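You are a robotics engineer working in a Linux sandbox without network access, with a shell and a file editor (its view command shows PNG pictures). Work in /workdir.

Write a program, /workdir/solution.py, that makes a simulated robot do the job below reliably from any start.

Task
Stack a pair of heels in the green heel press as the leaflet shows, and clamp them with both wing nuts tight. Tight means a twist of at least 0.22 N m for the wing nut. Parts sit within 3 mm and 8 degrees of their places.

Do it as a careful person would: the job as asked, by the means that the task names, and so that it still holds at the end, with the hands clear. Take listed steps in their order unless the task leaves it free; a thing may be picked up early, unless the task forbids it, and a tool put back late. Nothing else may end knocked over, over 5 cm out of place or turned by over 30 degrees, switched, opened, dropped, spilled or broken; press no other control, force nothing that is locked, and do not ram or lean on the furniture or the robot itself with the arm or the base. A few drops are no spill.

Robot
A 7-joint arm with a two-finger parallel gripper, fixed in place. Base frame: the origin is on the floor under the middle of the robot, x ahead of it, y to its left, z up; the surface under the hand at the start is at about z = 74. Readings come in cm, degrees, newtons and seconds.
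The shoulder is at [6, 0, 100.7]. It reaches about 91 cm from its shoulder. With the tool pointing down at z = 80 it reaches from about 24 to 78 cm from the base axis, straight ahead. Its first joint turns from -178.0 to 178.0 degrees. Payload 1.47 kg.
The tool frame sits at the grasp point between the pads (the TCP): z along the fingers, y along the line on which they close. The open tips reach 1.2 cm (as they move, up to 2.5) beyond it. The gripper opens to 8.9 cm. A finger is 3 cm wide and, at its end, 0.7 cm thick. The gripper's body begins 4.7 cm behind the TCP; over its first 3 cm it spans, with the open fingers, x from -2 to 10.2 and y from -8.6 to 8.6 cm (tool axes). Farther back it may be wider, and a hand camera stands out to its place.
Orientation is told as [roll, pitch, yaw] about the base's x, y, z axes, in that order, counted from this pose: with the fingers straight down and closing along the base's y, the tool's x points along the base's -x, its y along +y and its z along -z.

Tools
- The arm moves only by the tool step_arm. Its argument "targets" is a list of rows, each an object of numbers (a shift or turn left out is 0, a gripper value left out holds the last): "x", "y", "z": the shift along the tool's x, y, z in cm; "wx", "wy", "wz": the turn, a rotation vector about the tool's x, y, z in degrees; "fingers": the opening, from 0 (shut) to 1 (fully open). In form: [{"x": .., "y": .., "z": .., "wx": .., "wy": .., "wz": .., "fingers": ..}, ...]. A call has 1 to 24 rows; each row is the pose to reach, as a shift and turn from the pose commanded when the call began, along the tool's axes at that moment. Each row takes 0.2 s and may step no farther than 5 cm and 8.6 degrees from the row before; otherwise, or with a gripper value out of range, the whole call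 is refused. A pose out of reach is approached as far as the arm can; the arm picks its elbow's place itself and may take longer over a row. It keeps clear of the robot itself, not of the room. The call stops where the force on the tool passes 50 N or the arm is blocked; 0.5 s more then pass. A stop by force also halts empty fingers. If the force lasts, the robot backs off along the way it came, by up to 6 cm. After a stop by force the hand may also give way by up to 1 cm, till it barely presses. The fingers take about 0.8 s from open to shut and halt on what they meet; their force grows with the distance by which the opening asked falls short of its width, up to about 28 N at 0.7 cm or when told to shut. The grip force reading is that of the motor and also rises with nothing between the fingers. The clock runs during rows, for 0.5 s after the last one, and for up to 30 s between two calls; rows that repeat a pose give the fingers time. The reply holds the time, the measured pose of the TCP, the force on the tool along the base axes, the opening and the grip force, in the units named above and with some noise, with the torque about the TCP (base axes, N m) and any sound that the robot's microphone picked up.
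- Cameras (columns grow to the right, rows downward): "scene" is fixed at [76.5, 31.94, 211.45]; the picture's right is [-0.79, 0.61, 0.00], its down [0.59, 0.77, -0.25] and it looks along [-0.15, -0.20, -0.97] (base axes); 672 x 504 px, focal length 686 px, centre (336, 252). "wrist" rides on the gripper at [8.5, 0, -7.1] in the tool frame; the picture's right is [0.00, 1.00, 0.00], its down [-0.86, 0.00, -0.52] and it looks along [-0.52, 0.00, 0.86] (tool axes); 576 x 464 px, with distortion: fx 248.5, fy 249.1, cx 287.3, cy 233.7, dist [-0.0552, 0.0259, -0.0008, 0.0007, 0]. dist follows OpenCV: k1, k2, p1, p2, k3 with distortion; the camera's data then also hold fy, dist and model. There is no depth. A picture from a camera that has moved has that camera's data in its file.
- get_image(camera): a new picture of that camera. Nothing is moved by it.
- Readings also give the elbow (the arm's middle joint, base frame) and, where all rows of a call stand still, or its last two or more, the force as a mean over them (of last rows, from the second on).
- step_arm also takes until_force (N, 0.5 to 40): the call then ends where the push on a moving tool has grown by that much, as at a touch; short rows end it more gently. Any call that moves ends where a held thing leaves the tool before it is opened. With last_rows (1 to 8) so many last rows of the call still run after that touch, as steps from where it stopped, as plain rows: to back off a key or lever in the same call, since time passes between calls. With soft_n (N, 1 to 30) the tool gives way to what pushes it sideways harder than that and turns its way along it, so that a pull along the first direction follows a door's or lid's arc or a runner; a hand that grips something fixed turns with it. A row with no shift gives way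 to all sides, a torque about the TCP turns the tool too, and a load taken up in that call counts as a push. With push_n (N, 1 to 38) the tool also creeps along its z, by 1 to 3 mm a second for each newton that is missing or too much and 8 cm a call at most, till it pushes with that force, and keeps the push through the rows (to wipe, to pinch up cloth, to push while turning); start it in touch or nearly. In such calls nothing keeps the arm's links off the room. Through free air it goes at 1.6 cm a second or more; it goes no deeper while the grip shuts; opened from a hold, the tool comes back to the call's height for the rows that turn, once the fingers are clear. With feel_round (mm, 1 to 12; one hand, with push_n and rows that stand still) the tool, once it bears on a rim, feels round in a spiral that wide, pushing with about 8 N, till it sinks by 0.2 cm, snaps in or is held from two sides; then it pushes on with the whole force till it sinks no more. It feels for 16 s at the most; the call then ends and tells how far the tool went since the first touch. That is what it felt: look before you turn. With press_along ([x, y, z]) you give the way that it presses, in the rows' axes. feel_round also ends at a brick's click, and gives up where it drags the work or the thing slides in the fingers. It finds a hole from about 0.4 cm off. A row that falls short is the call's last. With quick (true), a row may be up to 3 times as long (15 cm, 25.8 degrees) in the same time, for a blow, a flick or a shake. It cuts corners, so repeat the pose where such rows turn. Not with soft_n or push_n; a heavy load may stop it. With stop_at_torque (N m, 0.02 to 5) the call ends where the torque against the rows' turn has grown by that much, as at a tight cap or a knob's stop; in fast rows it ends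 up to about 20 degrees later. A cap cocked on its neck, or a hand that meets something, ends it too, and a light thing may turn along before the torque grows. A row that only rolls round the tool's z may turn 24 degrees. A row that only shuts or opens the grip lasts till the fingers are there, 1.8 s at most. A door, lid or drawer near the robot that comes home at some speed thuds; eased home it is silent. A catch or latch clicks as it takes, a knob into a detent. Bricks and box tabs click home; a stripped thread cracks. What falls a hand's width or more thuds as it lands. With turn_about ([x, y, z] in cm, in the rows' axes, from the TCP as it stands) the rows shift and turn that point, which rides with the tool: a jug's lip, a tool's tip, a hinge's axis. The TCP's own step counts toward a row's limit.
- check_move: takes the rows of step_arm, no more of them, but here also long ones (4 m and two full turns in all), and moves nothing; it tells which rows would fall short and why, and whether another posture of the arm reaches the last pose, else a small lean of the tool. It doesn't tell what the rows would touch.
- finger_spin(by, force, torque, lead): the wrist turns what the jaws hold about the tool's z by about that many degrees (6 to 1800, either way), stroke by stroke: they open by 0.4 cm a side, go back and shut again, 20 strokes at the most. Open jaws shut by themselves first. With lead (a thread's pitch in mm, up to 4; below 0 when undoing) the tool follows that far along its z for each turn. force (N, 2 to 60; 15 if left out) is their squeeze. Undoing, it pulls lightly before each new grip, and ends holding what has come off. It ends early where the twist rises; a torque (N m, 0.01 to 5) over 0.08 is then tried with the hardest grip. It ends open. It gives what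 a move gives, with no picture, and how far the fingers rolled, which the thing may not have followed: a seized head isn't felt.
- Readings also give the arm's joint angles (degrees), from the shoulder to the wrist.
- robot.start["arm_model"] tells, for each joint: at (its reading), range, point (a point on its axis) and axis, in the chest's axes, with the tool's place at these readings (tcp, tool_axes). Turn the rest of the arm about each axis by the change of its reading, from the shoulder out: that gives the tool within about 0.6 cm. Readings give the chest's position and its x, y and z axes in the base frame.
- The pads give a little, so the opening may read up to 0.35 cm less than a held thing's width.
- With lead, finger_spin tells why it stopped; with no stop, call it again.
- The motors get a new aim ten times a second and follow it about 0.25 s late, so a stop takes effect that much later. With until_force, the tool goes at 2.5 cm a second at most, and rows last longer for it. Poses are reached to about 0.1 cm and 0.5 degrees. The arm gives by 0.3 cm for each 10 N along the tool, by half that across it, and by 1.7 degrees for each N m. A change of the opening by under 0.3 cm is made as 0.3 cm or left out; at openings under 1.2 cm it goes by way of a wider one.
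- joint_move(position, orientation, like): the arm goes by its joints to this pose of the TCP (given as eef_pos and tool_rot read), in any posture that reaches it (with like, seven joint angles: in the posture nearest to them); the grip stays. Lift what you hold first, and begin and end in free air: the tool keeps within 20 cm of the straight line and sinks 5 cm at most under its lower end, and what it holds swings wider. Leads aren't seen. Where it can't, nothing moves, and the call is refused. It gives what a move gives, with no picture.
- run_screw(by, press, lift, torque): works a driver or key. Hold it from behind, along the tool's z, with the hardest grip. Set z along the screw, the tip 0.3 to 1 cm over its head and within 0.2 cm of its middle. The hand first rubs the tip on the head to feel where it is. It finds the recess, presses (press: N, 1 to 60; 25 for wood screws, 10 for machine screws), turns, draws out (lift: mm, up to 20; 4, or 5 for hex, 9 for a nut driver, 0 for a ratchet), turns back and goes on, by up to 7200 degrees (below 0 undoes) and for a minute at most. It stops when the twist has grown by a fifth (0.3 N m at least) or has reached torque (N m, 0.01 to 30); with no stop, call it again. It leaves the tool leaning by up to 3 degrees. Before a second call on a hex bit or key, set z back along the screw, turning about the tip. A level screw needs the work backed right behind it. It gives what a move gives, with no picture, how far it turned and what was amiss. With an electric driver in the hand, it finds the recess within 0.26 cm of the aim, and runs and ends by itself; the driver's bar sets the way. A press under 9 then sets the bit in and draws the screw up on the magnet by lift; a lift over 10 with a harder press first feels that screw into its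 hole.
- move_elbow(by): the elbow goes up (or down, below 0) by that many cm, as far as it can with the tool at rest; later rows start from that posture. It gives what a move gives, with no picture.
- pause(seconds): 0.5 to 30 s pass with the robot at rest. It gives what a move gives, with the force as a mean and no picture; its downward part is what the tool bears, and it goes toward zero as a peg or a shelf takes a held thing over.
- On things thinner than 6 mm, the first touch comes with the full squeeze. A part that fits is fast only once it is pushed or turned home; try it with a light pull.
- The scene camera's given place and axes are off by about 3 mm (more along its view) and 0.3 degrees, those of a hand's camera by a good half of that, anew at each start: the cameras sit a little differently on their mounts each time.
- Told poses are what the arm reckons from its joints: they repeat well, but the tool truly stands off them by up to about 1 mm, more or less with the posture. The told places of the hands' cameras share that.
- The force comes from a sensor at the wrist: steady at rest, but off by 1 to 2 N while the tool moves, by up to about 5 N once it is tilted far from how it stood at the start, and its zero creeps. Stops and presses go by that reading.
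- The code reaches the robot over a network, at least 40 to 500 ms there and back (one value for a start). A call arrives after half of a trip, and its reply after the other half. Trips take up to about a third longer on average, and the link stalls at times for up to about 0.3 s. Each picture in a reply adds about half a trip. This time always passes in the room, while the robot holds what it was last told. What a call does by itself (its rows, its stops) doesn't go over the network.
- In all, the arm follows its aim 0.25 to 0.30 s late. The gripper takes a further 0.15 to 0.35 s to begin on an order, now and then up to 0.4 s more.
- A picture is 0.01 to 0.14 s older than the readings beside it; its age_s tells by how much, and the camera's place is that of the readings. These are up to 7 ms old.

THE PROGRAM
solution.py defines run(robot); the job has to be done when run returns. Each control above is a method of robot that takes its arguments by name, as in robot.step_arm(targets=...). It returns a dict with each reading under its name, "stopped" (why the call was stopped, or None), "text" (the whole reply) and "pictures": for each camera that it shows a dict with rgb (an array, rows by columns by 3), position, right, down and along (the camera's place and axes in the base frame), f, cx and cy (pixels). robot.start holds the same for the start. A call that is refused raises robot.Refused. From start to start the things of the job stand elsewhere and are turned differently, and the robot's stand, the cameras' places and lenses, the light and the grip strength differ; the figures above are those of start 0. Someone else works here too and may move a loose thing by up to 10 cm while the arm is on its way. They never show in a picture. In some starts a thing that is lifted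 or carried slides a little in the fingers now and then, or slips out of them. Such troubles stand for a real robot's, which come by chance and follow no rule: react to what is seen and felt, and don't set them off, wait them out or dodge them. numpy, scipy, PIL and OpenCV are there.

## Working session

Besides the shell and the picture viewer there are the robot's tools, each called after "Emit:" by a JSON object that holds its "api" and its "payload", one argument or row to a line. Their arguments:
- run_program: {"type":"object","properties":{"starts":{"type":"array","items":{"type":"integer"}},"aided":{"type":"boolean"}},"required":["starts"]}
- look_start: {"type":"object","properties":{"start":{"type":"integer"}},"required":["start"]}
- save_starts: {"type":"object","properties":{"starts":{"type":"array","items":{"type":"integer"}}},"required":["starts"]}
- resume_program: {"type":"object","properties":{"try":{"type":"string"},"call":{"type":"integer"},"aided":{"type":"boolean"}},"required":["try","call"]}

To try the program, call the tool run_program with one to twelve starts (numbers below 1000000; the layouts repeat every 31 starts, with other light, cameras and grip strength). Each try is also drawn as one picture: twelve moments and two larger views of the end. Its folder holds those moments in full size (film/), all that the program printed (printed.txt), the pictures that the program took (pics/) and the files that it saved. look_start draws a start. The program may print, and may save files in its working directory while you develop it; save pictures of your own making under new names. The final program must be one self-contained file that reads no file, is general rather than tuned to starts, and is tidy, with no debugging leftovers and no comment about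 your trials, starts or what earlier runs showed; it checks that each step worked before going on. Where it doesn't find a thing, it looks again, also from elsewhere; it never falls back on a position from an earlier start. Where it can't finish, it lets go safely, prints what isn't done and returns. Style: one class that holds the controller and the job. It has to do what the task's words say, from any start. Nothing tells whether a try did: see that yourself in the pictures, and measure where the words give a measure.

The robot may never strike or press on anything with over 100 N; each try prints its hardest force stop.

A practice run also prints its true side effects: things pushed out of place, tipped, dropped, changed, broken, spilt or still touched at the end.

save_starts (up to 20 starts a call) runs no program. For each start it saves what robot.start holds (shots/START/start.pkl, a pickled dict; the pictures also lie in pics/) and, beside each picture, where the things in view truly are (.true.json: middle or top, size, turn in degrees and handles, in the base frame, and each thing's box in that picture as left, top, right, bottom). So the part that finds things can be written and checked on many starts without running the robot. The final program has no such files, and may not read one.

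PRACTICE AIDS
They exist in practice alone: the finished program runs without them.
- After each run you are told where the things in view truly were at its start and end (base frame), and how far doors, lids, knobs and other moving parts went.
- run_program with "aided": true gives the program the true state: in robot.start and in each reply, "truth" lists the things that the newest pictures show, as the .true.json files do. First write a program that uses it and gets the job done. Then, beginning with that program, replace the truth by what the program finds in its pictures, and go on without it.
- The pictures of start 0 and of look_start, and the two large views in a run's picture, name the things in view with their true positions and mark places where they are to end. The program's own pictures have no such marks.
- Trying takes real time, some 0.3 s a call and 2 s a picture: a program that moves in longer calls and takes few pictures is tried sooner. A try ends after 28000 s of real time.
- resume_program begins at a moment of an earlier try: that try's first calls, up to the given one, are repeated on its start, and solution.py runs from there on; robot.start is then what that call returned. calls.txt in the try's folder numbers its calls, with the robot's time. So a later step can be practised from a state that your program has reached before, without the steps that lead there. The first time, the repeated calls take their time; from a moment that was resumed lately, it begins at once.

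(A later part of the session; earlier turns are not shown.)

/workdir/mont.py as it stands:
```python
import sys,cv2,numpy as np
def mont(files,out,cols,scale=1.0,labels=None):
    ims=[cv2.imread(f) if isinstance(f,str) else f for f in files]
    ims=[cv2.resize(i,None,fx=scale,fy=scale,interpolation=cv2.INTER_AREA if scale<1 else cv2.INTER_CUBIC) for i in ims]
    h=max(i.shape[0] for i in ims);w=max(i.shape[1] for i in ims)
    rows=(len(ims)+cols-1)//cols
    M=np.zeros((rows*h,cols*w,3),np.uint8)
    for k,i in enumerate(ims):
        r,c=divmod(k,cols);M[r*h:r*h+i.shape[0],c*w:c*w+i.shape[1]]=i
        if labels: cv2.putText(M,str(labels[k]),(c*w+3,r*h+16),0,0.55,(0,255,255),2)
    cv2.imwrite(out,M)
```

```bash
cd /workdir && tail -52 runs/026_start31/log.txt | cut -c1-230 | sed -e 's/stopped in row/sr/' | awk '{$1=$1};1'; grep -c SOUND runs/026_start31/log.txt; cat runs/026_start31/printed.txt | head
```

```text
#621 step (23, {'wz': 16.1}) {'stop_at_torque': np.float64(0.10000000000000002)} t1189 [62.43, -6.49, 84.67] [-0.1, -0.5, 113.4] F[0.9, 0.9, 0.1] T[0.1, -0.06, -0.01] w1.64
#622 step (9, {'wz': 20.86}) {'stop_at_torque': 0.09} t1191 [62.44, -6.5, 84.66] [0.0, -0.3, 109.1] F[0.2, 0.1, 0.2] T[0.12, -0.04, -0.14] w1.60 sr 4: the torque grew by the amount asked; the commanded p
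#623 step (23, {'wz': 16.1}) {'stop_at_torque': np.float64(0.33)} t1194 [62.44, -6.51, 84.66] [0.0, -0.3, 103.6] F[-0.8, -0.5, 0.4] T[0.15, 0.04, 0.04] w1.60 sr 10: the torque grew by the amount asked; the comman
#624 step (1, {'fingers': 0.65}) t1196 [62.44, -6.51, 84.66] [0.0, -0.3, 103.7] F[-0.3, -0.6, 0.0] T[0.09, -0.03, 0.0] w5.76
stroke x62 T0.20 gap 0.022->0.005 True
#625 step (3, {'z': -2.55}) t1197 [62.46, -6.53, 87.23] [0.0, -0.2, 103.7] F[-0.5, -0.8, -0.2] T[0.12, -0.05, -0.01] w5.76
#626 step (1, {'fingers': 0.65}) t1198 [62.45, -6.52, 87.2] [0.0, -0.3, 103.7] F[-0.2, -1.0, -0.2] T[0.15, -0.01, -0.01] w5.76
#627 join t1200 [41.35, -6.48, 90.08] [0.1, 0.0, 130.0] F[-0.4, -0.7, -0.2] T[0.11, -0.05, 0.0] w5.76 q [-10 -16 -1 145 0 51 40] dq 1
#628 step (12, {'y': -0.04, 'z': 5.16, 'wx': 0.1, 'wz': -0.13}) {'until_force': 5} t1203 [41.38, -6.46, 84.96] [0.1, 0.0, 129.9] F[0.0, -0.4, -0.2] T[0.04, 0.02, 0.0] w5.76
#629 step (2, {'z': 0.34, 'wx': 0.1, 'wz': -0.23}) t1204 [41.41, -6.45, 84.59] [0.1, -0.1, 130.4] F[-0.3, -0.7, 0.0] T[0.1, -0.03, 0.0] w5.76
#630 step (1, {'fingers': 0.0}) t1206 [41.41, -6.45, 84.59] [0.1, -0.1, 130.4] F[-0.3, -0.6, 0.0] T[0.12, -0.04, -0.01] w1.68
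#631 step (12, {'wz': 28.75}) {'stop_at_torque': 0.09} t1208 [41.41, -6.43, 84.59] [-0.1, -0.1, 119.3] F[0.2, -0.5, -0.1] T[0.15, 0.03, -0.12] w1.60 sr 7: the torque grew by the amount asked; the commanded p
#632 step (23, {'wz': 16.1}) {'stop_at_torque': np.float64(0.32)} t1216 [41.42, -6.44, 84.59] [-0.2, -0.2, 104.7] F[-0.1, -0.7, 0.0] T[0.12, -0.03, -0.07] w1.60 sr 23: the torque grew by the amount asked; the com
#633 step (1, {'fingers': 0.65}) t1217 [41.42, -6.44, 84.59] [-0.2, -0.2, 104.7] F[-0.3, -0.8, 0.0] T[0.13, -0.02, 0.0] w5.76
stroke x41 T0.20 gap 0.012->0.007 True
#634 step (1, {'wz': -10.0}) t1218 [41.42, -6.46, 84.59] [-0.2, -0.2, 114.8] F[0.0, -0.6, -0.2] T[0.09, 0.02, -0.01] w5.76
#635 step (2, {'y': 0.04, 'z': -0.03, 'wx': -0.2, 'wy': 0.2, 'wz': 0.15}) t1219 [41.42, -6.45, 84.59] [-0.2, -0.2, 114.7] F[0.0, -0.7, -0.1] T[0.09, 0.01, -0.01] w5.76
#636 step (1, {'fingers': 0.0}) t1221 [41.42, -6.44, 84.58] [0.1, 0.0, 114.4] F[0.7, 0.8, -0.2] T[0.12, -0.03, -0.07] w1.68
#637 step (22, {'wz': 54.7}) {'stop_at_torque': 0.09} t1222 [41.43, -6.45, 84.58] [0.0, 0.0, 104.7] F[0.0, -0.2, 0.2] T[0.04, -0.02, -0.14] w1.60 sr 6: the torque grew by the amount asked; the commanded p
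#638 step (23, {'wz': 16.1}) {'stop_at_torque': np.float64(0.55)} t1229 [41.44, -6.47, 84.58] [0.0, 0.1, 92.4] F[-0.4, -0.8, 0.3] T[0.03, -0.09, 0.24] w1.60 sr 21: the torque grew by the amount asked; the command
#639 step (1, {'fingers': 0.65}) t1231 [41.44, -6.47, 84.58] [0.0, 0.1, 92.2] F[-0.5, -0.8, -0.1] T[0.13, -0.06, -0.01] w5.80
stroke x41 T0.42 gap 0.007->0.002 True
#640 step (3, {'z': -2.63}) t1232 [41.4, -6.47, 87.2] [-0.1, 0.1, 92.2] F[-0.1, -0.5, -0.2] T[0.06, 0.01, -0.01] w5.80
#641 step (1, {'fingers': 0.65}) t1233 [41.4, -6.47, 87.18] [0.0, 0.1, 92.2] F[-0.1, -0.3, -0.2] T[0.04, 0.01, -0.01] w5.80
#642 join t1235 [62.41, -6.49, 90.15] [0.1, 0.0, 113.4] F[-0.2, -0.4, -0.2] T[0.06, -0.01, 0.0] w5.80 q [-7 22 0 99 0 59 60] dq 0
#643 step (12, {'y': 0.02, 'z': 5.23, 'wx': 0.1, 'wz': -0.2}) {'until_force': 5} t1238 [62.35, -6.49, 84.92] [0.0, 0.0, 113.8] F[-0.3, -0.6, -0.3] T[0.1, -0.03, 0.01] w5.80
#644 step (2, {'x': 0.03, 'y': -0.02, 'z': 0.3, 'wz': 0.2}) t1239 [62.34, -6.49, 84.58] [0.1, 0.0, 113.8] F[0.1, -0.8, 0.1] T[0.12, 0.03, 0.0] w5.80
#645 step (1, {'fingers': 0.0}) t1241 [62.42, -6.47, 84.62] [-0.1, 0.0, 113.8] F[1.8, 0.2, 0.2] T[0.06, -0.05, 0.0] w1.68
#646 step (21, {'wz': 50.34}) {'stop_at_torque': 0.09} t1242 [62.44, -6.54, 84.63] [-0.3, -0.2, 104.0] F[0.8, -0.4, 0.0] T[0.06, 0.07, -0.09] w1.60 sr 6: the torque grew by the amount asked; the commanded p
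#647 step (23, {'wz': 16.1}) {'stop_at_torque': np.float64(0.51)} t1246 [62.45, -6.52, 84.63] [-0.1, -0.1, 99.9] F[0.1, -0.4, -0.2] T[0.1, 0.07, 0.14] w1.60 sr 9: the torque grew by the amount asked; the commande
#648 step (1, {'fingers': 0.65}) t1248 [62.44, -6.54, 84.63] [-0.1, -0.1, 99.8] F[-0.1, -0.5, 0.0] T[0.06, 0.0, 0.0] w5.76
stroke x62 T0.42 gap 0.005->0.004 True
#649 step (9, {'wz': -190.08}) t1250 [62.46, -6.49, 84.65] [0.3, 0.0, -70.2] F[0.1, -0.9, 0.2] T[0.14, 0.05, 0.0] w5.76
#650 step (2, {'y': -0.08, 'z': 0.03, 'wx': 0.3, 'wz': -0.11}) t1251 [62.36, -6.56, 84.61] [-0.4, 0.0, -70.3] F[-0.1, -0.5, 0.2] T[0.08, -0.01, 0.0] w5.76
#651 step (1, {'fingers': 0.0}) t1253 [62.46, -6.52, 84.65] [-0.3, -0.1, -70.3] F[2.5, 0.3, 0.3] T[0.06, -0.1, -0.01] w1.64
#652 step (12, {'wz': 28.75}) {'stop_at_torque': 0.09} t1255 [62.45, -6.56, 84.64] [0.1, 0.0, -79.2] F[1.4, 0.2, 0.9] T[0.08, 0.03, -0.07] w1.60 sr 6: the torque grew by the amount asked; the commanded p
#653 step (23, {'wz': 16.1}) {'stop_at_torque': np.float64(0.49)} t1257 [62.46, -6.55, 84.64] [0.0, 0.0, -81.1] F[0.2, -0.6, -0.3] T[0.16, -0.06, 0.13] w1.60 sr 5: the torque grew by the amount asked; the command
#654 step (1, {'fingers': 0.65}) t1259 [62.45, -6.56, 84.64] [0.0, -0.1, -81.4] F[-0.6, -0.7, -0.2] T[0.11, -0.07, 0.0] w5.80
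stroke x62 T0.42 gap 0.004->0.004 True
#655 step (3, {'z': -2.57}) t1260 [62.42, -6.51, 87.22] [0.0, -0.1, -81.4] F[0.2, -0.6, 0.2] T[0.09, 0.05, -0.01] w5.80
#656 step (1, {'fingers': 0.65}) t1261 [62.42, -6.51, 87.2] [0.0, 0.0, -81.4] F[0.0, -0.6, -0.1] T[0.1, 0.02, -0.01] w5.80
#657 join t1262 [62.4, -6.58, 91.25] [0.1, -0.1, -81.4] F[0.2, -1.1, 0.1] T[0.15, 0.06, 0.01] w5.80 q [-32 24 30 98 -13 61 -96] dq 1
#658 join t1264 [41.31, -6.48, 90.11] [0.2, 0.1, -77.8] F[-0.2, -1.2, -0.2] T[0.18, -0.01, 0.0] w5.80 q [ -10 -16 0 145 0 51 -113] dq 0
#659 step (12, {'y': 0.06, 'z': 5.19, 'wx': 0.2, 'wy': -0.1, 'wz': -0.19}) {'until_force': 5} t1267 [41.43, -6.44, 84.94] [-0.2, 0.0, -77.6] F[0.3, -0.8, 0.1] T[0.11, 0.06, 0.0] w5.80
#660 step (2, {'y': -0.05, 'z': 0.32, 'wx': -0.2}) t1268 [41.41, -6.44, 84.61] [-0.2, 0.0, -77.6] F[0.2, -0.5, 0.4] T[0.06, 0.04, 0.01] w5.80
#661 step (1, {'fingers': 0.0}) t1270 [41.43, -6.44, 84.62] [-0.1, -0.1, -77.6] F[1.1, -0.4, 0.3] T[0.08, 0.03, 0.0] w1.68
#662 step (12, {'wz': 28.75}) {'stop_at_torque': 0.09} t1271 [41.44, -6.49, 84.62] [0.0, 0.0, -86.7] F[0.3, -1.3, -0.5] T[0.17, -0.01, -0.1] w1.60 sr 6: the torque grew by the amount asked; the commanded p
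#663 step (23, {'wz': 16.1}) {'stop_at_torque': np.float64(0.53)} t1273 [41.44, -6.49, 84.61] [0.0, 0.0, -88.0] F[-0.1, -0.7, -0.3] T[-0.06, -0.04, 0.22] w1.60 sr 5: the torque grew by the amount asked; the comma
#664 step (1, {'fingers': 0.65}) t1275 [41.44, -6.49, 84.61] [-0.1, 0.0, -88.3] F[-0.7, -0.6, -0.6] T[0.08, -0.08, 0.0] w5.80
stroke x41 T0.42 gap 0.002->0.002 True
#665 step (12, {'y': -0.03, 'z': -15.0}) t1278 [41.41, -6.47, 99.62] [0.0, 0.0, -88.2] F[-0.4, -0.7, -0.4] T[0.1, -0.03, 0.0] w5.80
END cpu 92
0
Trying again: the fingers met something beside the tan lift.
Trying again: the wooden caul slipped out of the fingers.
```

```bash
cd /workdir && for s in 36 48 34; do echo "=== $s"; grep -vE "#[0-9]+ (join|pict|step)" runs/026_start$s/log.txt | grep -vE "^    grip|^  File|^    [a-z]|\^\^" | cut -c1-150 | tail -22; done
```

```text
=== 36
  feel [-0.11, -0.06, -0.04] dz -3.03 stopped in row 3: it sank and bears again, or is held from t
FETCH oxblood lift at call 100 cpu 34
  grasp oxblood lift (41.02 33.95 73.98 y75.3 t0.0) tool y-105 lean 0 span 5.2 open 6.7 cost -10 final True err [ 0.13  0.13 -0.02] yaw 75/75.0 tilt 0
  feel [-0.1, 0.02, -0.02] dz -1.84 stopped in row 3: it sank and bears again, or is held from t
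FETCH oxblood lift at call 122 cpu 36
  grasp oxblood lift (76.88 31.96 73.99 y17.8 t0.0) tool y18 lean 25 span 5.2 open 6.7 cost 36 final False err [ 0.08  0.05 -0.01] yaw 18/18.0 tilt 0/
  set down (52.50 30.00 74.00 y15.0 t0.0)
FETCH oxblood lift at call 139 cpu 39
  grasp oxblood lift (52.58 30.06 73.99 y14.8 t0.0) tool y15 lean 12 span 5.2 open 6.7 cost -2 final True err [ 0.1   0.05 -0.01] yaw 15/15.0 tilt 0/0
FETCH tan lift at call 160 cpu 40
  grasp tan lift (25.68 25.34 73.99 y-34.1 t0.0) tool y146 lean 0 span 4.9 open 6.4 cost -5 final True err [ 0.17 -0.04 -0.01] yaw -34/-34.0 tilt 0/0
MISHAP the arm was stopped on its way
MISHAP the tan lift slipped out of the fingers
Traceback (most recent call last):
<run_path>.Mishap: the arm was stopped on its way

During handling of the above exception, another exception occurred:

Traceback (most recent call last):
<run_path>.Mishap: the tan lift slipped out of the fingers

END cpu 43
=== 48
press (61.52 -17.95 74.05 y-90.2 t0.0) mount [ 0.14  0.02 -0.09 -0.14  0.02 -0.  ] leaflets ['(80.76 36.49 74.04 y-90.2 t0.0)', '(80.39 -20.10 73.99 y
known ['wood', 'pres', 'dark', 'pale', 'oxbl', 'oxbl', 'tan ', 'tan ', 'rubb', 'rubb', 'wing', 'dark', 'wing'] rack (71.79 -14.50 74.00 y91.4 t0.0)
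  grasp wooden caul (50.02 -31.62 74.93 y119.7 t0.3) tool y-60 lean 7 span 3.6 open 5.1 cost -2 final True err [0.02 0.08 0.13] yaw 120/-60.0 tilt 0/0
MISHAP the fingers missed the wooden caul
Traceback (most recent call last):
<run_path>.Mishap: the fingers missed the wooden caul

END cpu 28
=== 34
MISHAP the pressure bar cannot be got at
FETCH pressure bar at call 342 cpu 123
MISHAP the pressure bar cannot be got at
FETCH pressure bar at call 344 cpu 130
MISHAP the pressure bar cannot be got at
FETCH pressure bar at call 346 cpu 137
MISHAP the pressure bar cannot be got at
FETCH pressure bar at call 348 cpu 144
MISHAP the pressure bar cannot be got at
FETCH pressure bar at call 350 cpu 151
MISHAP the pressure bar cannot be got at
FETCH pressure bar at call 352 cpu 157
MISHAP the pressure bar cannot be got at
FETCH pressure bar at call 354 cpu 163
MISHAP the pressure bar cannot be got at
FETCH pressure bar at call 356 cpu 168
MISHAP the pressure bar cannot be got at
MISHAP the pressure bar could not be put in place
Traceback (most recent call last):
<run_path>.Mishap: the pressure bar could not be put in place

END cpu 173
```

```bash
cd /workdir && echo == 36; grep -n "" runs/026_start36/log.txt | grep -A22 "FETCH tan lift at call 160" | cut -c1-250 | awk '{$1=$1};1' | head -24; echo == 48; head -60 runs/026_start48/log.txt | tail -40 | grep -B12 -A3 MISHAP | cut -c1-220 | awk '{$1=$1};1'
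```

```text
== 36
197:FETCH tan lift at call 160 cpu 40
198: #161 join t319 [25.63, 25.36, 87.4] [0.0, -0.2, -43.7] F[0.3, -0.6, -0.3] T[0.09, 0.06, -0.01] w6.51 q [ 52 -21 1 155 0 47 -84] dq 1
199: #162 join t320 [25.66, 25.34, 83.37] [-0.1, -0.1, -43.7] F[0.2, -0.5, -0.2] T[0.08, 0.04, 0.01] w6.51 q [ 51 -15 1 157 0 38 -84] dq 1
200: #163 picture
201: grasp tan lift (25.68 25.34 73.99 y-34.1 t0.0) tool y146 lean 0 span 4.9 open 6.4 cost -5 final True err [ 0.17 -0.04 -0.01] yaw -34/-34.0 tilt 0/0
202: #164 step (3, {'y': 0.17, 'z': 3.46, 'wx': -0.11, 'wy': 0.09, 'wz': -9.63, 'fingers': 0.72}) t323 [25.76, 25.52, 79.92] [0.1, -0.1, -34.3] F[0.5, -0.5, -0.1] T[0.08, 0.09, 0.0] w6.51
203: #165 step (1, {'fingers': 0.72}) t324 [25.78, 25.53, 79.95] [0.2, -0.1, -34.3] F[0.3, -0.5, 0.0] T[0.07, 0.07, 0.0] w6.51
204: #166 step (10, {'x': -0.02, 'y': -0.08, 'z': 3.24, 'wx': 0.2, 'wy': 0.1, 'wz': -0.23}) {'until_force': 4} t327 [25.73, 25.44, 76.66] [0.0, 0.1, -34.0] F[0.4, -0.4, -0.2] T[0.08, 0.07, -0.01] w6.51
205: #167 step (11, {'z': 1.15}) {'until_force': 4} t329 [25.77, 25.49, 76.14] [0.0, 0.0, -34.0] F[-0.6, -1.5, 4.5] T[-0.01, 0.02, -0.01] w5.85 stopped in row 8: the force on the tool changed by as much as was aske
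206: #168 step (2, {'y': -0.03, 'z': -0.4, 'wz': 0.07}) t330 [25.69, 25.41, 76.36] [0.0, 0.1, -34.0] F[0.3, -0.5, -0.3] T[0.1, 0.06, 0.0] w6.36
207: #169 step (1, {'fingers': 0.0}) t332 [25.7, 25.42, 76.37] [0.0, 0.1, -34.0] F[0.3, -0.4, -0.4] T[0.08, 0.05, 0.0] w4.88
208: #170 step (5, {'z': -4.5}) t334 [25.73, 25.4, 80.87] [0.1, 0.1, -34.0] F[0.3, -0.6, -0.4] T[0.1, 0.06, 0.0] w4.88
209: #171 picture
210: grip tan lift [-0.07 -0.08 2.41] up [-0.02 0. -1. ] x [-1. 0. 0.02] shift 0.13 final True agree 0.90 err [ 0.13 -0.08 -0.04] yaw -34/-34.0 tilt 1/0
211: #172 join t336 [29.95, 24.01, 81.87] [0.2, 0.3, -55.5] F[1.6, -1.5, 0.6] T[0.18, 0.17, 0.0] w3.31 the held thing left the tool; the commanded pose is now the measured o q [ 38 -9 8 155 3 34 -82] dq 94
212:MISHAP the arm was stopped on its way
213: #173 step (5, {'x': 0.03, 'z': -5.0}) t338 [29.71, 24.07, 86.76] [0.1, 0.3, -54.9] F[0.1, -0.6, -0.4] T[0.09, 0.02, 0.0] w0.00
214:MISHAP the tan lift slipped out of the fingers
215:Traceback (most recent call last):
216: File "solution.py", line 1871, in install
217: self.screw_on() if kind == NUT else self.stack(kind)
218: ~~~~~~~~~~^^^^^^
219: File "solution.py", line 1732, in stack
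== 48
#19 picture
known ['wood', 'pres', 'dark', 'pale', 'oxbl', 'oxbl', 'tan ', 'tan ', 'rubb', 'rubb', 'wing', 'dark', 'wing'] rack (71.79 -14.50 74.00 y91.4 t0.0)
#20 join t58 [50.9, -33.34, 89.05] [-1.1, 0.2, 119.8] F[-0.1, 0.2, 0.4] T[-0.02, 0.01, 0.0] w8.88 q [-40 21 4 103 -1 56 24] dq 0
#21 join t59 [50.98, -33.36, 85.1] [-1.0, 0.2, 119.8] F[0.0, 0.1, 0.5] T[-0.03, 0.02, 0.0] w8.88 q [-40 24 4 105 -1 50 24] dq 0
#22 picture
grasp wooden caul (50.02 -31.62 74.93 y119.7 t0.3) tool y-60 lean 7 span 3.6 open 5.1 cost -2 final True err [0.02 0.08 0.13] yaw 120/-60.0 tilt 0/0
#23 step (3, {'y': -0.26, 'z': 3.55, 'wx': -7.68, 'wy': -0.08, 'wz': 0.05, 'fingers': 0.57}) t63 [51.22, -33.18, 81.55] [6.6, 0.5, 119.9] F[0.4, 0.0, 0.2] T[0.01, 0.07, -0.01] w5.08
#24 step (1, {'fingers': 0.57}) t64 [51.23, -33.19, 81.55] [6.5, 0.6, 119.9] F[0.1, 0.3, 0.2] T[-0.03, 0.02, 0.0] w5.08
#25 step (9, {'y': -0.38, 'z': 3.17, 'wx': -0.18, 'wy': -0.49, 'wz': 0.1}) {'until_force': 4} t67 [51.23, -33.17, 78.33] [6.7, 0.0, 119.4] F[0.2, 0.2, 0.3] T[-0.03, 0.02, 0.0] w5.08
#26 step (2, {'x': 0.05, 'y': -0.04, 'z': 0.27, 'wx': 0.02, 'wy': 0.16, 'wz': -0.33}) t68 [51.28, -33.18, 78.04] [6.7, 0.0, 119.9] F[0.2, 0.2, 0.3] T[-0.02, 0.03, 0.0] w5.08
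#27 step (1, {'fingers': 0.0}) t70 [51.43, -33.23, 78.39] [6.6, -0.2, 119.9] F[0.9, 0.4, 5.7] T[0.04, 0.05, -0.01] w0.00
#28 step (1, {'fingers': 0.63}) t73 [51.43, -33.26, 78.37] [6.6, -0.2, 119.9] F[0.4, 0.3, 0.5] T[-0.02, 0.06, 0.0] w5.56
MISHAP the fingers missed the wooden caul
Traceback (most recent call last):
File "solution.py", line 1960, in run
try: job.run()
```

```bash
cd /workdir && echo == 34; grep -B9 -A1 "MISHAP the fingers" runs/026_start34/log.txt | grep -v picture | cut -c1-215 | awk '{$1=$1};1' | head -50; echo == 31;  grep -B6 -A3 "MISHAP" runs/026_start31/log.txt | cut -c1-215 | awk '{$1=$1};1'
```

```text
== 34
grasp dark lift (27.11 -13.01 73.99 y23.3 t0.0) tool y-157 lean 0 span 5.8 open 7.3 cost -0 final True err [ 0.07 -0.06 -0.01] yaw 23/24.0 tilt 0/0
#43 step (3, {'x': -0.12, 'y': -0.07, 'z': 3.54, 'wx': -0.3, 'wy': 0.21, 'wz': 1.95, 'fingers': 0.82}) t108 [26.86, -12.45, 79.72] [0.5, 0.2, 23.6] F[-0.4, -0.1, 0.1] T[0.02, -0.05, 0.0] w7.39
#44 step (1, {'fingers': 0.82}) t109 [26.86, -12.45, 79.72] [0.5, 0.2, 23.6] F[-0.2, -0.1, 0.0] T[0.01, -0.02, 0.0] w7.39
#45 step (9, {'y': -0.04, 'z': 3.16, 'wx': 0.5, 'wy': -0.2, 'wz': 0.25}) {'until_force': 4} t111 [26.9, -12.47, 76.58] [0.0, 0.0, 23.6] F[-0.3, 0.0, 0.0] T[0.0, -0.03, 0.0] w7.39
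#46 step (12, {'z': 1.32}) {'until_force': 4} t114 [27.0, -12.56, 75.98] [0.0, 0.0, 23.5] F[-2.5, 1.5, 10.7] T[0.45, 0.15, 0.05] w6.60 stopped in row 9: the force on the tool changed by as much as was aske
#47 step (2, {'x': 0.08, 'y': 0.15, 'z': -0.5, 'wz': 0.15}) t115 [26.75, -12.34, 76.21] [0.0, 0.0, 23.5] F[-0.2, -0.1, 0.1] T[0.0, -0.03, 0.0] w7.36
#48 step (1, {'fingers': 0.0}) t117 [26.73, -12.41, 76.44] [0.0, -0.1, 23.1] F[-1.3, 0.1, 5.8] T[0.0, 0.0, -0.01] w0.00
#49 step (1, {'fingers': 0.88}) t119 [26.72, -12.36, 76.44] [0.1, 0.0, 23.1] F[-0.2, -0.2, 0.0] T[0.03, -0.01, 0.0] w7.79
MISHAP the fingers missed the dark lift
#50 step (5, {'z': -5.0}) t120 [26.76, -12.37, 81.24] [0.0, -0.1, 23.1] F[-0.3, 0.1, -0.2] T[-0.01, -0.03, -0.01] w7.79
--
#314 join t582 [53.83, -16.76, 85.16] [10.5, 2.5, -179.7] F[0.3, -0.1, 0.0] T[0.0, 0.06, -0.01] w4.92 q [-17 12 0 123 -15 40 -5] dq 1
grasp pressure bar (51.99 -17.35 75.38 y0.1 t1.7) tool y0 lean 16 span 2.0 open 3.5 cost 28 final True err [-0.02 -0.04 0.18] yaw 0/180.0 tilt 2/0
#316 step (3, {'x': -0.03, 'y': -0.76, 'z': 3.49, 'wx': -5.04, 'wy': -1.8, 'wz': -0.21, 'fingers': 0.39}) t587 [53.86, -16.81, 81.57] [15.3, 0.7, -179.6] F[0.3, 0.0, 0.1] T[-0.01, 0.05, -0.01] w3.53
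#317 step (1, {'fingers': 0.39}) t588 [53.87, -16.79, 81.58] [15.3, 0.7, -179.6] F[0.3, 0.0, 0.0] T[-0.02, 0.05, -0.01] w3.53
#318 step (9, {'x': 0.04, 'y': -0.97, 'z': 3.04, 'wx': -0.23, 'wy': -0.08, 'wz': 0.29}) {'until_force': 4} t590 [53.96, -16.64, 78.38] [15.8, 0.6, 180.0] F[0.0, 0.0, 0.0] T[-0.02, 0.01, 0.0] w3.53
#319 step (2, {'y': -0.07, 'z': 0.28, 'wx': 0.27, 'wy': 0.12, 'wz': -0.07}) t591 [54.01, -16.66, 78.14] [15.3, 0.6, 180.0] F[-0.1, 0.2, -0.1] T[-0.03, 0.0, 0.0] w3.53
#320 step (1, {'fingers': 0.0}) t593 [54.06, -16.66, 78.32] [15.3, 0.6, 180.0] F[-0.3, 0.2, 3.8] T[-0.02, 0.08, -0.01] w0.00
#321 step (1, {'fingers': 0.45}) t594 [53.97, -16.69, 78.15] [15.3, 0.6, 180.0] F[0.0, 0.0, 0.2] T[0.0, 0.01, -0.01] w3.99
MISHAP the fingers missed the pressure bar
#322 step (5, {'x': 0.05, 'y': 1.32, 'z': -4.82}) t596 [53.97, -16.64, 83.13] [15.3, 0.7, 180.0] F[0.1, 0.0, -0.1] T[-0.02, 0.02, -0.01] w3.99
FETCH pressure bar at call 323 cpu 89
grasp pressure bar (51.99 -17.35 75.38 y0.1 t1.7) tool y0 lean 2 span 2.0 open 2.7 cost 30 final True err [-0.02 0.76 0.18] yaw 0/179.0 tilt 2/0
#324 step (3, {'x': -0.04, 'y': 0.19, 'z': 1.69, 'wx': 13.77, 'wz': -0.1, 'fingers': 0.3}) t603 [53.93, -17.28, 81.53] [1.5, 0.6, -179.7] F[-0.3, -0.1, 0.1] T[0.0, -0.04, 0.0] w2.67
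#325 step (1, {'fingers': 0.3}) t604 [53.96, -17.28, 81.56] [1.6, 0.6, -179.7] F[0.0, -0.1, 0.1] T[0.01, 0.01, -0.01] w2.67
#326 step (10, {'x': -0.04, 'y': -0.1, 'z': 3.21, 'wx': 0.07, 'wy': 0.09, 'wz': 0.2}) {'until_force': 4} t606 [53.99, -17.31, 78.43] [1.6, 0.6, -179.7] F[-0.2, 0.0, 0.5] T[-0.01, 0.0, 0.0] w2.67 stopped in row
MISHAP the fingers met something beside the pressure bar
#327 step (5, {'x': 0.05, 'y': 0.14, 'z': -5.0}) t608 [54.01, -17.3, 83.49] [1.6, 0.7, -179.7] F[-0.1, -0.4, -0.1] T[0.05, -0.01, 0.0] w2.67
FETCH pressure bar at call 328 cpu 95
#329 join t618 [49.98, -17.28, 89.07] [-1.6, -0.7, 0.0] F[-0.4, -0.2, -0.1] T[0.02, -0.05, 0.01] w2.67 q [ -9 5 -12 125 0 49 159] dq 2
#330 join t619 [49.96, -17.29, 84.94] [-1.5, -0.6, 0.1] F[-0.3, 0.2, 0.2] T[-0.02, -0.02, -0.01] w2.67 q [ -9 9 -12 127 1 43 158] dq 5
grasp pressure bar (51.99 -17.35 75.38 y0.1 t1.7) tool y-180 lean 2 span 2.0 open 2.7 cost 34 final True err [-0.02 0.76 0.18] yaw 0/179.0 tilt 2/0
#332 step (3, {'x': 0.04, 'y': 0.1, 'z': 3.44, 'wx': 0.03, 'wy': -0.1, 'fingers': 0.3}) t623 [50.0, -17.29, 81.61] [-1.6, -0.7, 0.1] F[-0.1, -0.3, 0.2] T[0.03, -0.01, 0.0] w2.67
#333 step (1, {'fingers': 0.3}) t624 [49.98, -17.29, 81.61] [-1.6, -0.7, 0.1] F[-0.1, -0.3, 0.2] T[0.03, -0.01, 0.0] w2.67
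#334 step (10, {'x': 0.07, 'y': 0.1, 'z': 3.31, 'wx': -0.07}) {'until_force': 4} t626 [49.94, -17.31, 78.43] [-1.6, -0.7, 0.1] F[-0.2, 0.2, 0.8] T[-0.01, -0.01, 0.0] w2.67 stopped in row 10: the force on the t
MISHAP the fingers met something beside the pressure bar
#335 step (5, {'x': -0.06, 'y': -0.14, 'z': -5.0}) t628 [49.92, -17.33, 83.46] [-1.6, -0.7, 0.1] F[-0.3, -0.3, -0.1] T[0.03, -0.02, -0.01] w2.67
== 31
#154 picture
grasp tan lift (32.25 10.54 74.00 y10.6 t0.0) tool y11 lean 0 span 4.9 open 6.4 cost -2 final True err [-0.17 -0.01 -0. ] yaw 11/11.0 tilt 0/0
#155 step (3, {'x': -0.02, 'y': 0.1, 'z': 3.54, 'wx': 0.2, 'fingers': 0.72}) t278 [32.28, 10.7, 79.91] [-0.3, -0.1, -169.5] F[0.0, 0.0, 0.0] T[0.01, 0.0, -0.01] w6.52
#156 step (1, {'fingers': 0.72}) t279 [32.28, 10.7, 79.92] [-0.3, 0.0, -169.5] F[0.0, -0.1, -0.1] T[0.02, 0.01, -0.01] w6.52
#157 step (9, {'x': -0.06, 'y': 0.02, 'z': 3.2, 'wx': -0.3, 'wz': -0.09}) {'until_force': 4} t282 [32.28, 10.63, 76.78] [-0.2, 0.0, -169.4] F[-0.1, 0.3, 1.4] T[-0.05, -0.07, 0.0] w6.52
#158 step (12, {'z': 1.27}) {'until_force': 4} t283 [32.27, 10.6, 76.81] [0.0, 0.0, -169.5] F[-0.3, -0.5, 2.2] T[-0.08, -0.02, -0.01] w6.32 stopped in row 2: the force on the tool changed by as much as was ask
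MISHAP the fingers met something beside the tan lift
#159 step (5, {'z': -5.0}) t284 [32.19, 10.64, 81.79] [0.2, 0.0, -169.4] F[0.3, -0.2, -0.3] T[0.04, 0.05, -0.01] w6.28
#160 picture
FETCH tan lift at call 160 cpu 43
--
#268 step (2, {'x': -0.04, 'y': -0.05, 'z': 0.31, 'wx': 0.05, 'wz': -0.45}) t481 [55.65, 8.7, 77.04] [0.0, -0.2, -4.9] F[-0.3, -0.3, -0.3] T[0.05, -0.03, 0.0] w5.12
#269 step (1, {'fingers': 0.0}) t482 [55.69, 8.7, 77.07] [0.0, -0.2, -4.9] F[-0.4, 0.1, -0.2] T[-0.01, -0.04, -0.01] w3.60
#270 step (4, {'z': -4.5}) t484 [55.75, 8.71, 81.53] [0.0, -0.2, -4.9] F[0.1, -0.2, -1.2] T[0.03, 0.03, 0.0] w3.60
#271 picture
grip wooden caul [-2.07 0.02 3.12] up [-0.01 0. -1. ] x [ 1. 0. -0.01] shift 0.31 final True agree 0.79 err [-0.07 -0.05 -0.09] yaw 175/-5.0 tilt 0/0
#272 join t486 [55.83, 8.7, 89.45] [0.1, -0.6, -4.8] F[-0.3, -0.7, -0.2] T[0.1, -0.02, -0.01] w0.00 the held thing left the tool; the commanded pose is now the measured o q [ 5 11 5 116 -1 52 -16
MISHAP the wooden caul slipped out of the fingers
#273 step (5, {'x': -0.05, 'z': -5.0}) t488 [55.83, 8.66, 94.44] [0.1, -0.6, -4.8] F[0.1, 0.0, -0.6] T[0.01, 0.02, 0.0] w0.00
#274 picture
FETCH wooden caul at call 274 cpu 64
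```

```bash
cd /workdir && cat dv.py | head -70; ls runs/026_start34/state* | tail -16 | tr '\n' ' '; head -3 runs/026_start34/log.txt | cut -c1-200; grep -E "^press|^known" runs/026_start34/log.txt | cut -c1-250; cat t12.py | head -40
```

```text
import pickle,cv2,numpy as np,json,glob,time
from mont import mont
import lib
from lib import *
np.set_printoptions(suppress=True,precision=2,linewidth=200)
def load(f): return pickle.load(open(f,'rb'))
def oldview(f):
    P=load(f); return make_view(P,None,frame(P['tR'],P['tp']),P['grip'])
def draw(view,items,scale=1.5,crop=None,mask=True):
    im=np.clip(255*(view.rgb/255)**.75,0,255).astype(np.uint8)[:,:,::-1].copy()
    if mask:
        e=cv2.morphologyEx(view.usable,cv2.MORPH_GRADIENT,np.ones((2,2))); im[e>0]=(255,0,255)
    x0=y0=0
    if crop is not None:
        c=project(view,np.array(crop[0],float)); r=crop[1]; x0,y0=int(c[0]-r),int(c[1]-r)
        im=cv2.warpAffine(im,np.float32([[1,0,-x0],[0,1,-y0]]),(2*r,2*r))
    im=cv2.resize(im,None,fx=scale,fy=scale,interpolation=cv2.INTER_CUBIC)
    for it in items:
        kind,pose=it[:2]
        e=visible_edges(view,kind,pose); px=(project(view,carry(pose,e[:,:3]))-(x0,y0)+.5)*scale-.5
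        for p in px: cv2.circle(im,tuple(np.round(p*16).astype(int).tolist()),10,(0,255,0),-1,cv2.LINE_AA,4)
        if len(it)>2: cv2.putText(im,it[2],tuple(px.mean(0).astype(int).tolist()),0,.45,(0,255,255),1)
    return im
def start_views(n):
    d=load(f'shots/{n}/start.pkl'); tool=frame(Rotation.from_euler('xyz',d['tool_rot'],degrees=True).as_matrix(),d['eef_pos'])@TOOL_DOWN
    return make_view(d['pictures']['scene']),make_view(d['pictures']['wrist'],None,tool,d['grip_width'])
def truth(n):
    out={}
    for c in('wrist','scene'):
        j=json.load(open(f'shots/{n}/pics/000_{c}.true.json'))
        for t in [v for v in j.values() if isinstance(v,list)][0]: out[(t['name'],tuple(t['centre']))]=t
    return list(out.values())
def views(n,run=9):
    return {t:oldview(f'runs/{run:03d}_start{n}/{t}.pkl') for t in 'p0 p1 p2 p3 p4 s0 s1 s2 s3'.split()}
def calib(n,V):
    P=load(f'runs/009_start{n}/P.pkl')
    sc=[]
    for Q in(P,P@turn(Z,180)):
        Q=fit([V['p0']],PRESS,Q,(1,1,.1,0,0,3),reaches=(9,7,5,3.5,2.5,2)); sc.append((support(V['p0'],PRESS,Q)[0],Q))
    Q=max(sc,key=lambda a:a[0])[1]
    vs=[V[f'p{i}'] for i in range(5)]
    Q=fit(vs,PRESS,Q,(.5,.5,.3,0,0,1),reaches=(6,4,3,2.5,2,2),mount_spread=(.2,.2,.3,.25,.25,.25))
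    m=inverse(vs[0].told)@vs[0].eye
    for v in V.values(): v.eye=v.told@m
    return Q,m,[s for s,_ in sc]
def truth_run(n,run=9):
    out={}
    for f in sorted(glob.glob(f'runs/{run:03d}_start{n}/*.pkl')):
        P=load(f)
        if isinstance(P,dict):
            for t in P.get('truth') or []: out[(t['name'],tuple(t['centre']))]=t
    return list(out.values())
import os
def cached(n):
    f=f'v/cal{n}.pkl'; V=views(n)
    if not os.path.exists(f):
        Q,m,_=calib(n,V); pickle.dump((Q,m,spot_leaflets([start_views(n)[0],V['p0'],V['s0'],V['s3']],Q)),open(f,'wb'))
    Q,m,Ls=load(f)
    for v in V.values():
        v.eye=v.told@m
        for L in Ls: hide(v,carry(L,MODELS[LEAFLET].pieces[0]))
        for p in MODELS[PRESS].pieces[:3]: hide(v,carry(Q,p))
    return V,Q,Ls,truth_run(n)
def centre_of(k,p):
    if k==NUT: return carry(p,(0,0,1.15))
    m=MODELS[k]; return carry(p,(0,BREAST_Y+m.length/2 if k in LAYERS else 0,m.thickness/2))
def cview(f):
    P=load(f); P['rgb']=cv2.imdecode(P['rgb'],1); return make_view(P,P['mount'],frame(P['tR'],P['tp']),P['grip']),P
def job_from(f):
    j=HeelPressJob.__new__(HeelPressJob); j.chance=np.random.default_rng(0); vars(j).update(load(f)); j.clutter=getattr(j,'clutter',j.bare<-1); return j
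runs/026_start34/state0271.pkl runs/026_start34/state0291.pkl runs/026_start34/state0313.pkl runs/026_start34/state0323.pkl runs/026_start34/state0328.pkl runs/026_start34/state0336.pkl runs/026_start34/state0338.pkl runs/026_start34/state0340.pkl runs/026_start34/state0342.pkl runs/026_start34/state0344.pkl runs/026_start34/state0346.pkl runs/026_start34/state0348.pkl runs/026_start34/state0350.pkl runs/026_start34/state0352.pkl runs/026_start34/state0354.pkl runs/026_start34/state0356.pkl       #1 join   t3 [54.21, -4.0, 109.47] [0.0, 30.9, -60.0] F[-0.3, 0.0, 0.1] T[-0.01, -0.04, -0.03] w8.88  q [ -18   20    2   71   22  110 -132] dq 0
      #3 picture
      #4 join   t6 [52.72, -1.76, 85.77] [0.0, 15.3, -19.8] F[-0.2, 0.0, -0.4] T[0.02, 0.0, -0.01] w8.88  q [ -11   18    8  111    2   66 -165] dq 2
press (51.98 -1.54 74.04 y-179.9 t0.0) mount [-0.05 -0.04 -0.05 -0.06  0.02  0.02] leaflets ['(52.58 -19.57 74.03 y179.3 t0.0)', '(107.31 -19.51 74.05 y180.0 t0.0)']
known ['wood', 'dark', 'dark', 'pale', 'oxbl', 'oxbl', 'tan ', 'tan ', 'rubb', 'rubb', 'wing', 'wing', 'pale', 'pres'] rack (51.94 -14.02 74.00 y0.0 t0.0)
import sys
from dv import *
def offline(n):
    f=f'v/tjob{n}.pkl'
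    j=HeelPressJob.__new__(HeelPressJob)
    if os.path.exists(f) and 'new' not in sys.argv: vars(j).update(load(f)); return j
    d=load(f'shots/{n}/start.pkl'); j.__init__(SimpleNamespace(start=d)); V=start_views(n); T=truth(n)
    P=lambda t: shift(*t['centre'][:2],74)@turn(Z,t['yaw'])
    r=[t for t in T if t['name']=='bar rest']; b=[t for t in T if t['name']==BAR]
    j.rack=P(r[0]) if r else P(b[0])@shift(y=-3.3)
    g=max([x for v in V for x in spot_press(v)],key=lambda a:a[0])[1]
    if carry(inverse(g),j.rack[:3,3])[1]<0: g=g@turn(Z,180)
    j.press=g; j.leaflets=spot_leaflets(V,g)
    for t in T:
        k=t['name']
        if k in LAYERS: p=P(t)@shift(y=-(BREAST_Y+MODELS[k].length/2))
        elif k in (CAUL,BAR): p=raised(P(t),t['centre'][2]-74-MODELS[k].thickness/2)
        elif k==NUT: p=P(t)@(UPRIGHT if t['tilt']<45 else ON_ITS_SIDE)
        else: continue
        j.loose.append(SimpleNamespace(kind=k,pose=p,views=[],trust=1))
    j.robot=None; pickle.dump(vars(j),open(f,'wb')); return j
if __name__=='__main__':
  for n in range(int(sys.argv[1]),31,2):
    j=offline(n); out=[]
    nuts=j.parts(NUT); others=[p for p in j.loose if p.kind!=NUT]
    worst=[]
    for p in others*('all' in sys.argv):
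        g=j.plan_for(p,*j.parts(CAUL))
        worst.append('-' if g is None else 'F' if g.final else 'r')
        if g is None: out.append(p.kind+PS(p.pose))
    j.loose=nuts
    j.stacked=[SimpleNamespace(kind=CAUL,pose=j.press@shift(z=5.6)),SimpleNamespace(kind=BAR,pose=j.press@shift(z=6.8))]
    for p in nuts:
        g=j.plan_for(p)
        out.append('t%.0f '%(tilt(p.pose))+('NONE'+PS(p.pose) if g is None else '%s c%.0f l%.0f s%.0f w%.1f'%('F' if g.final else 'r',g.cost,180-tilt(g.tool),strain(g.joints),g.span)))
    print(n,len(j.leaflets),''.join(worst),out,flush=True)
```

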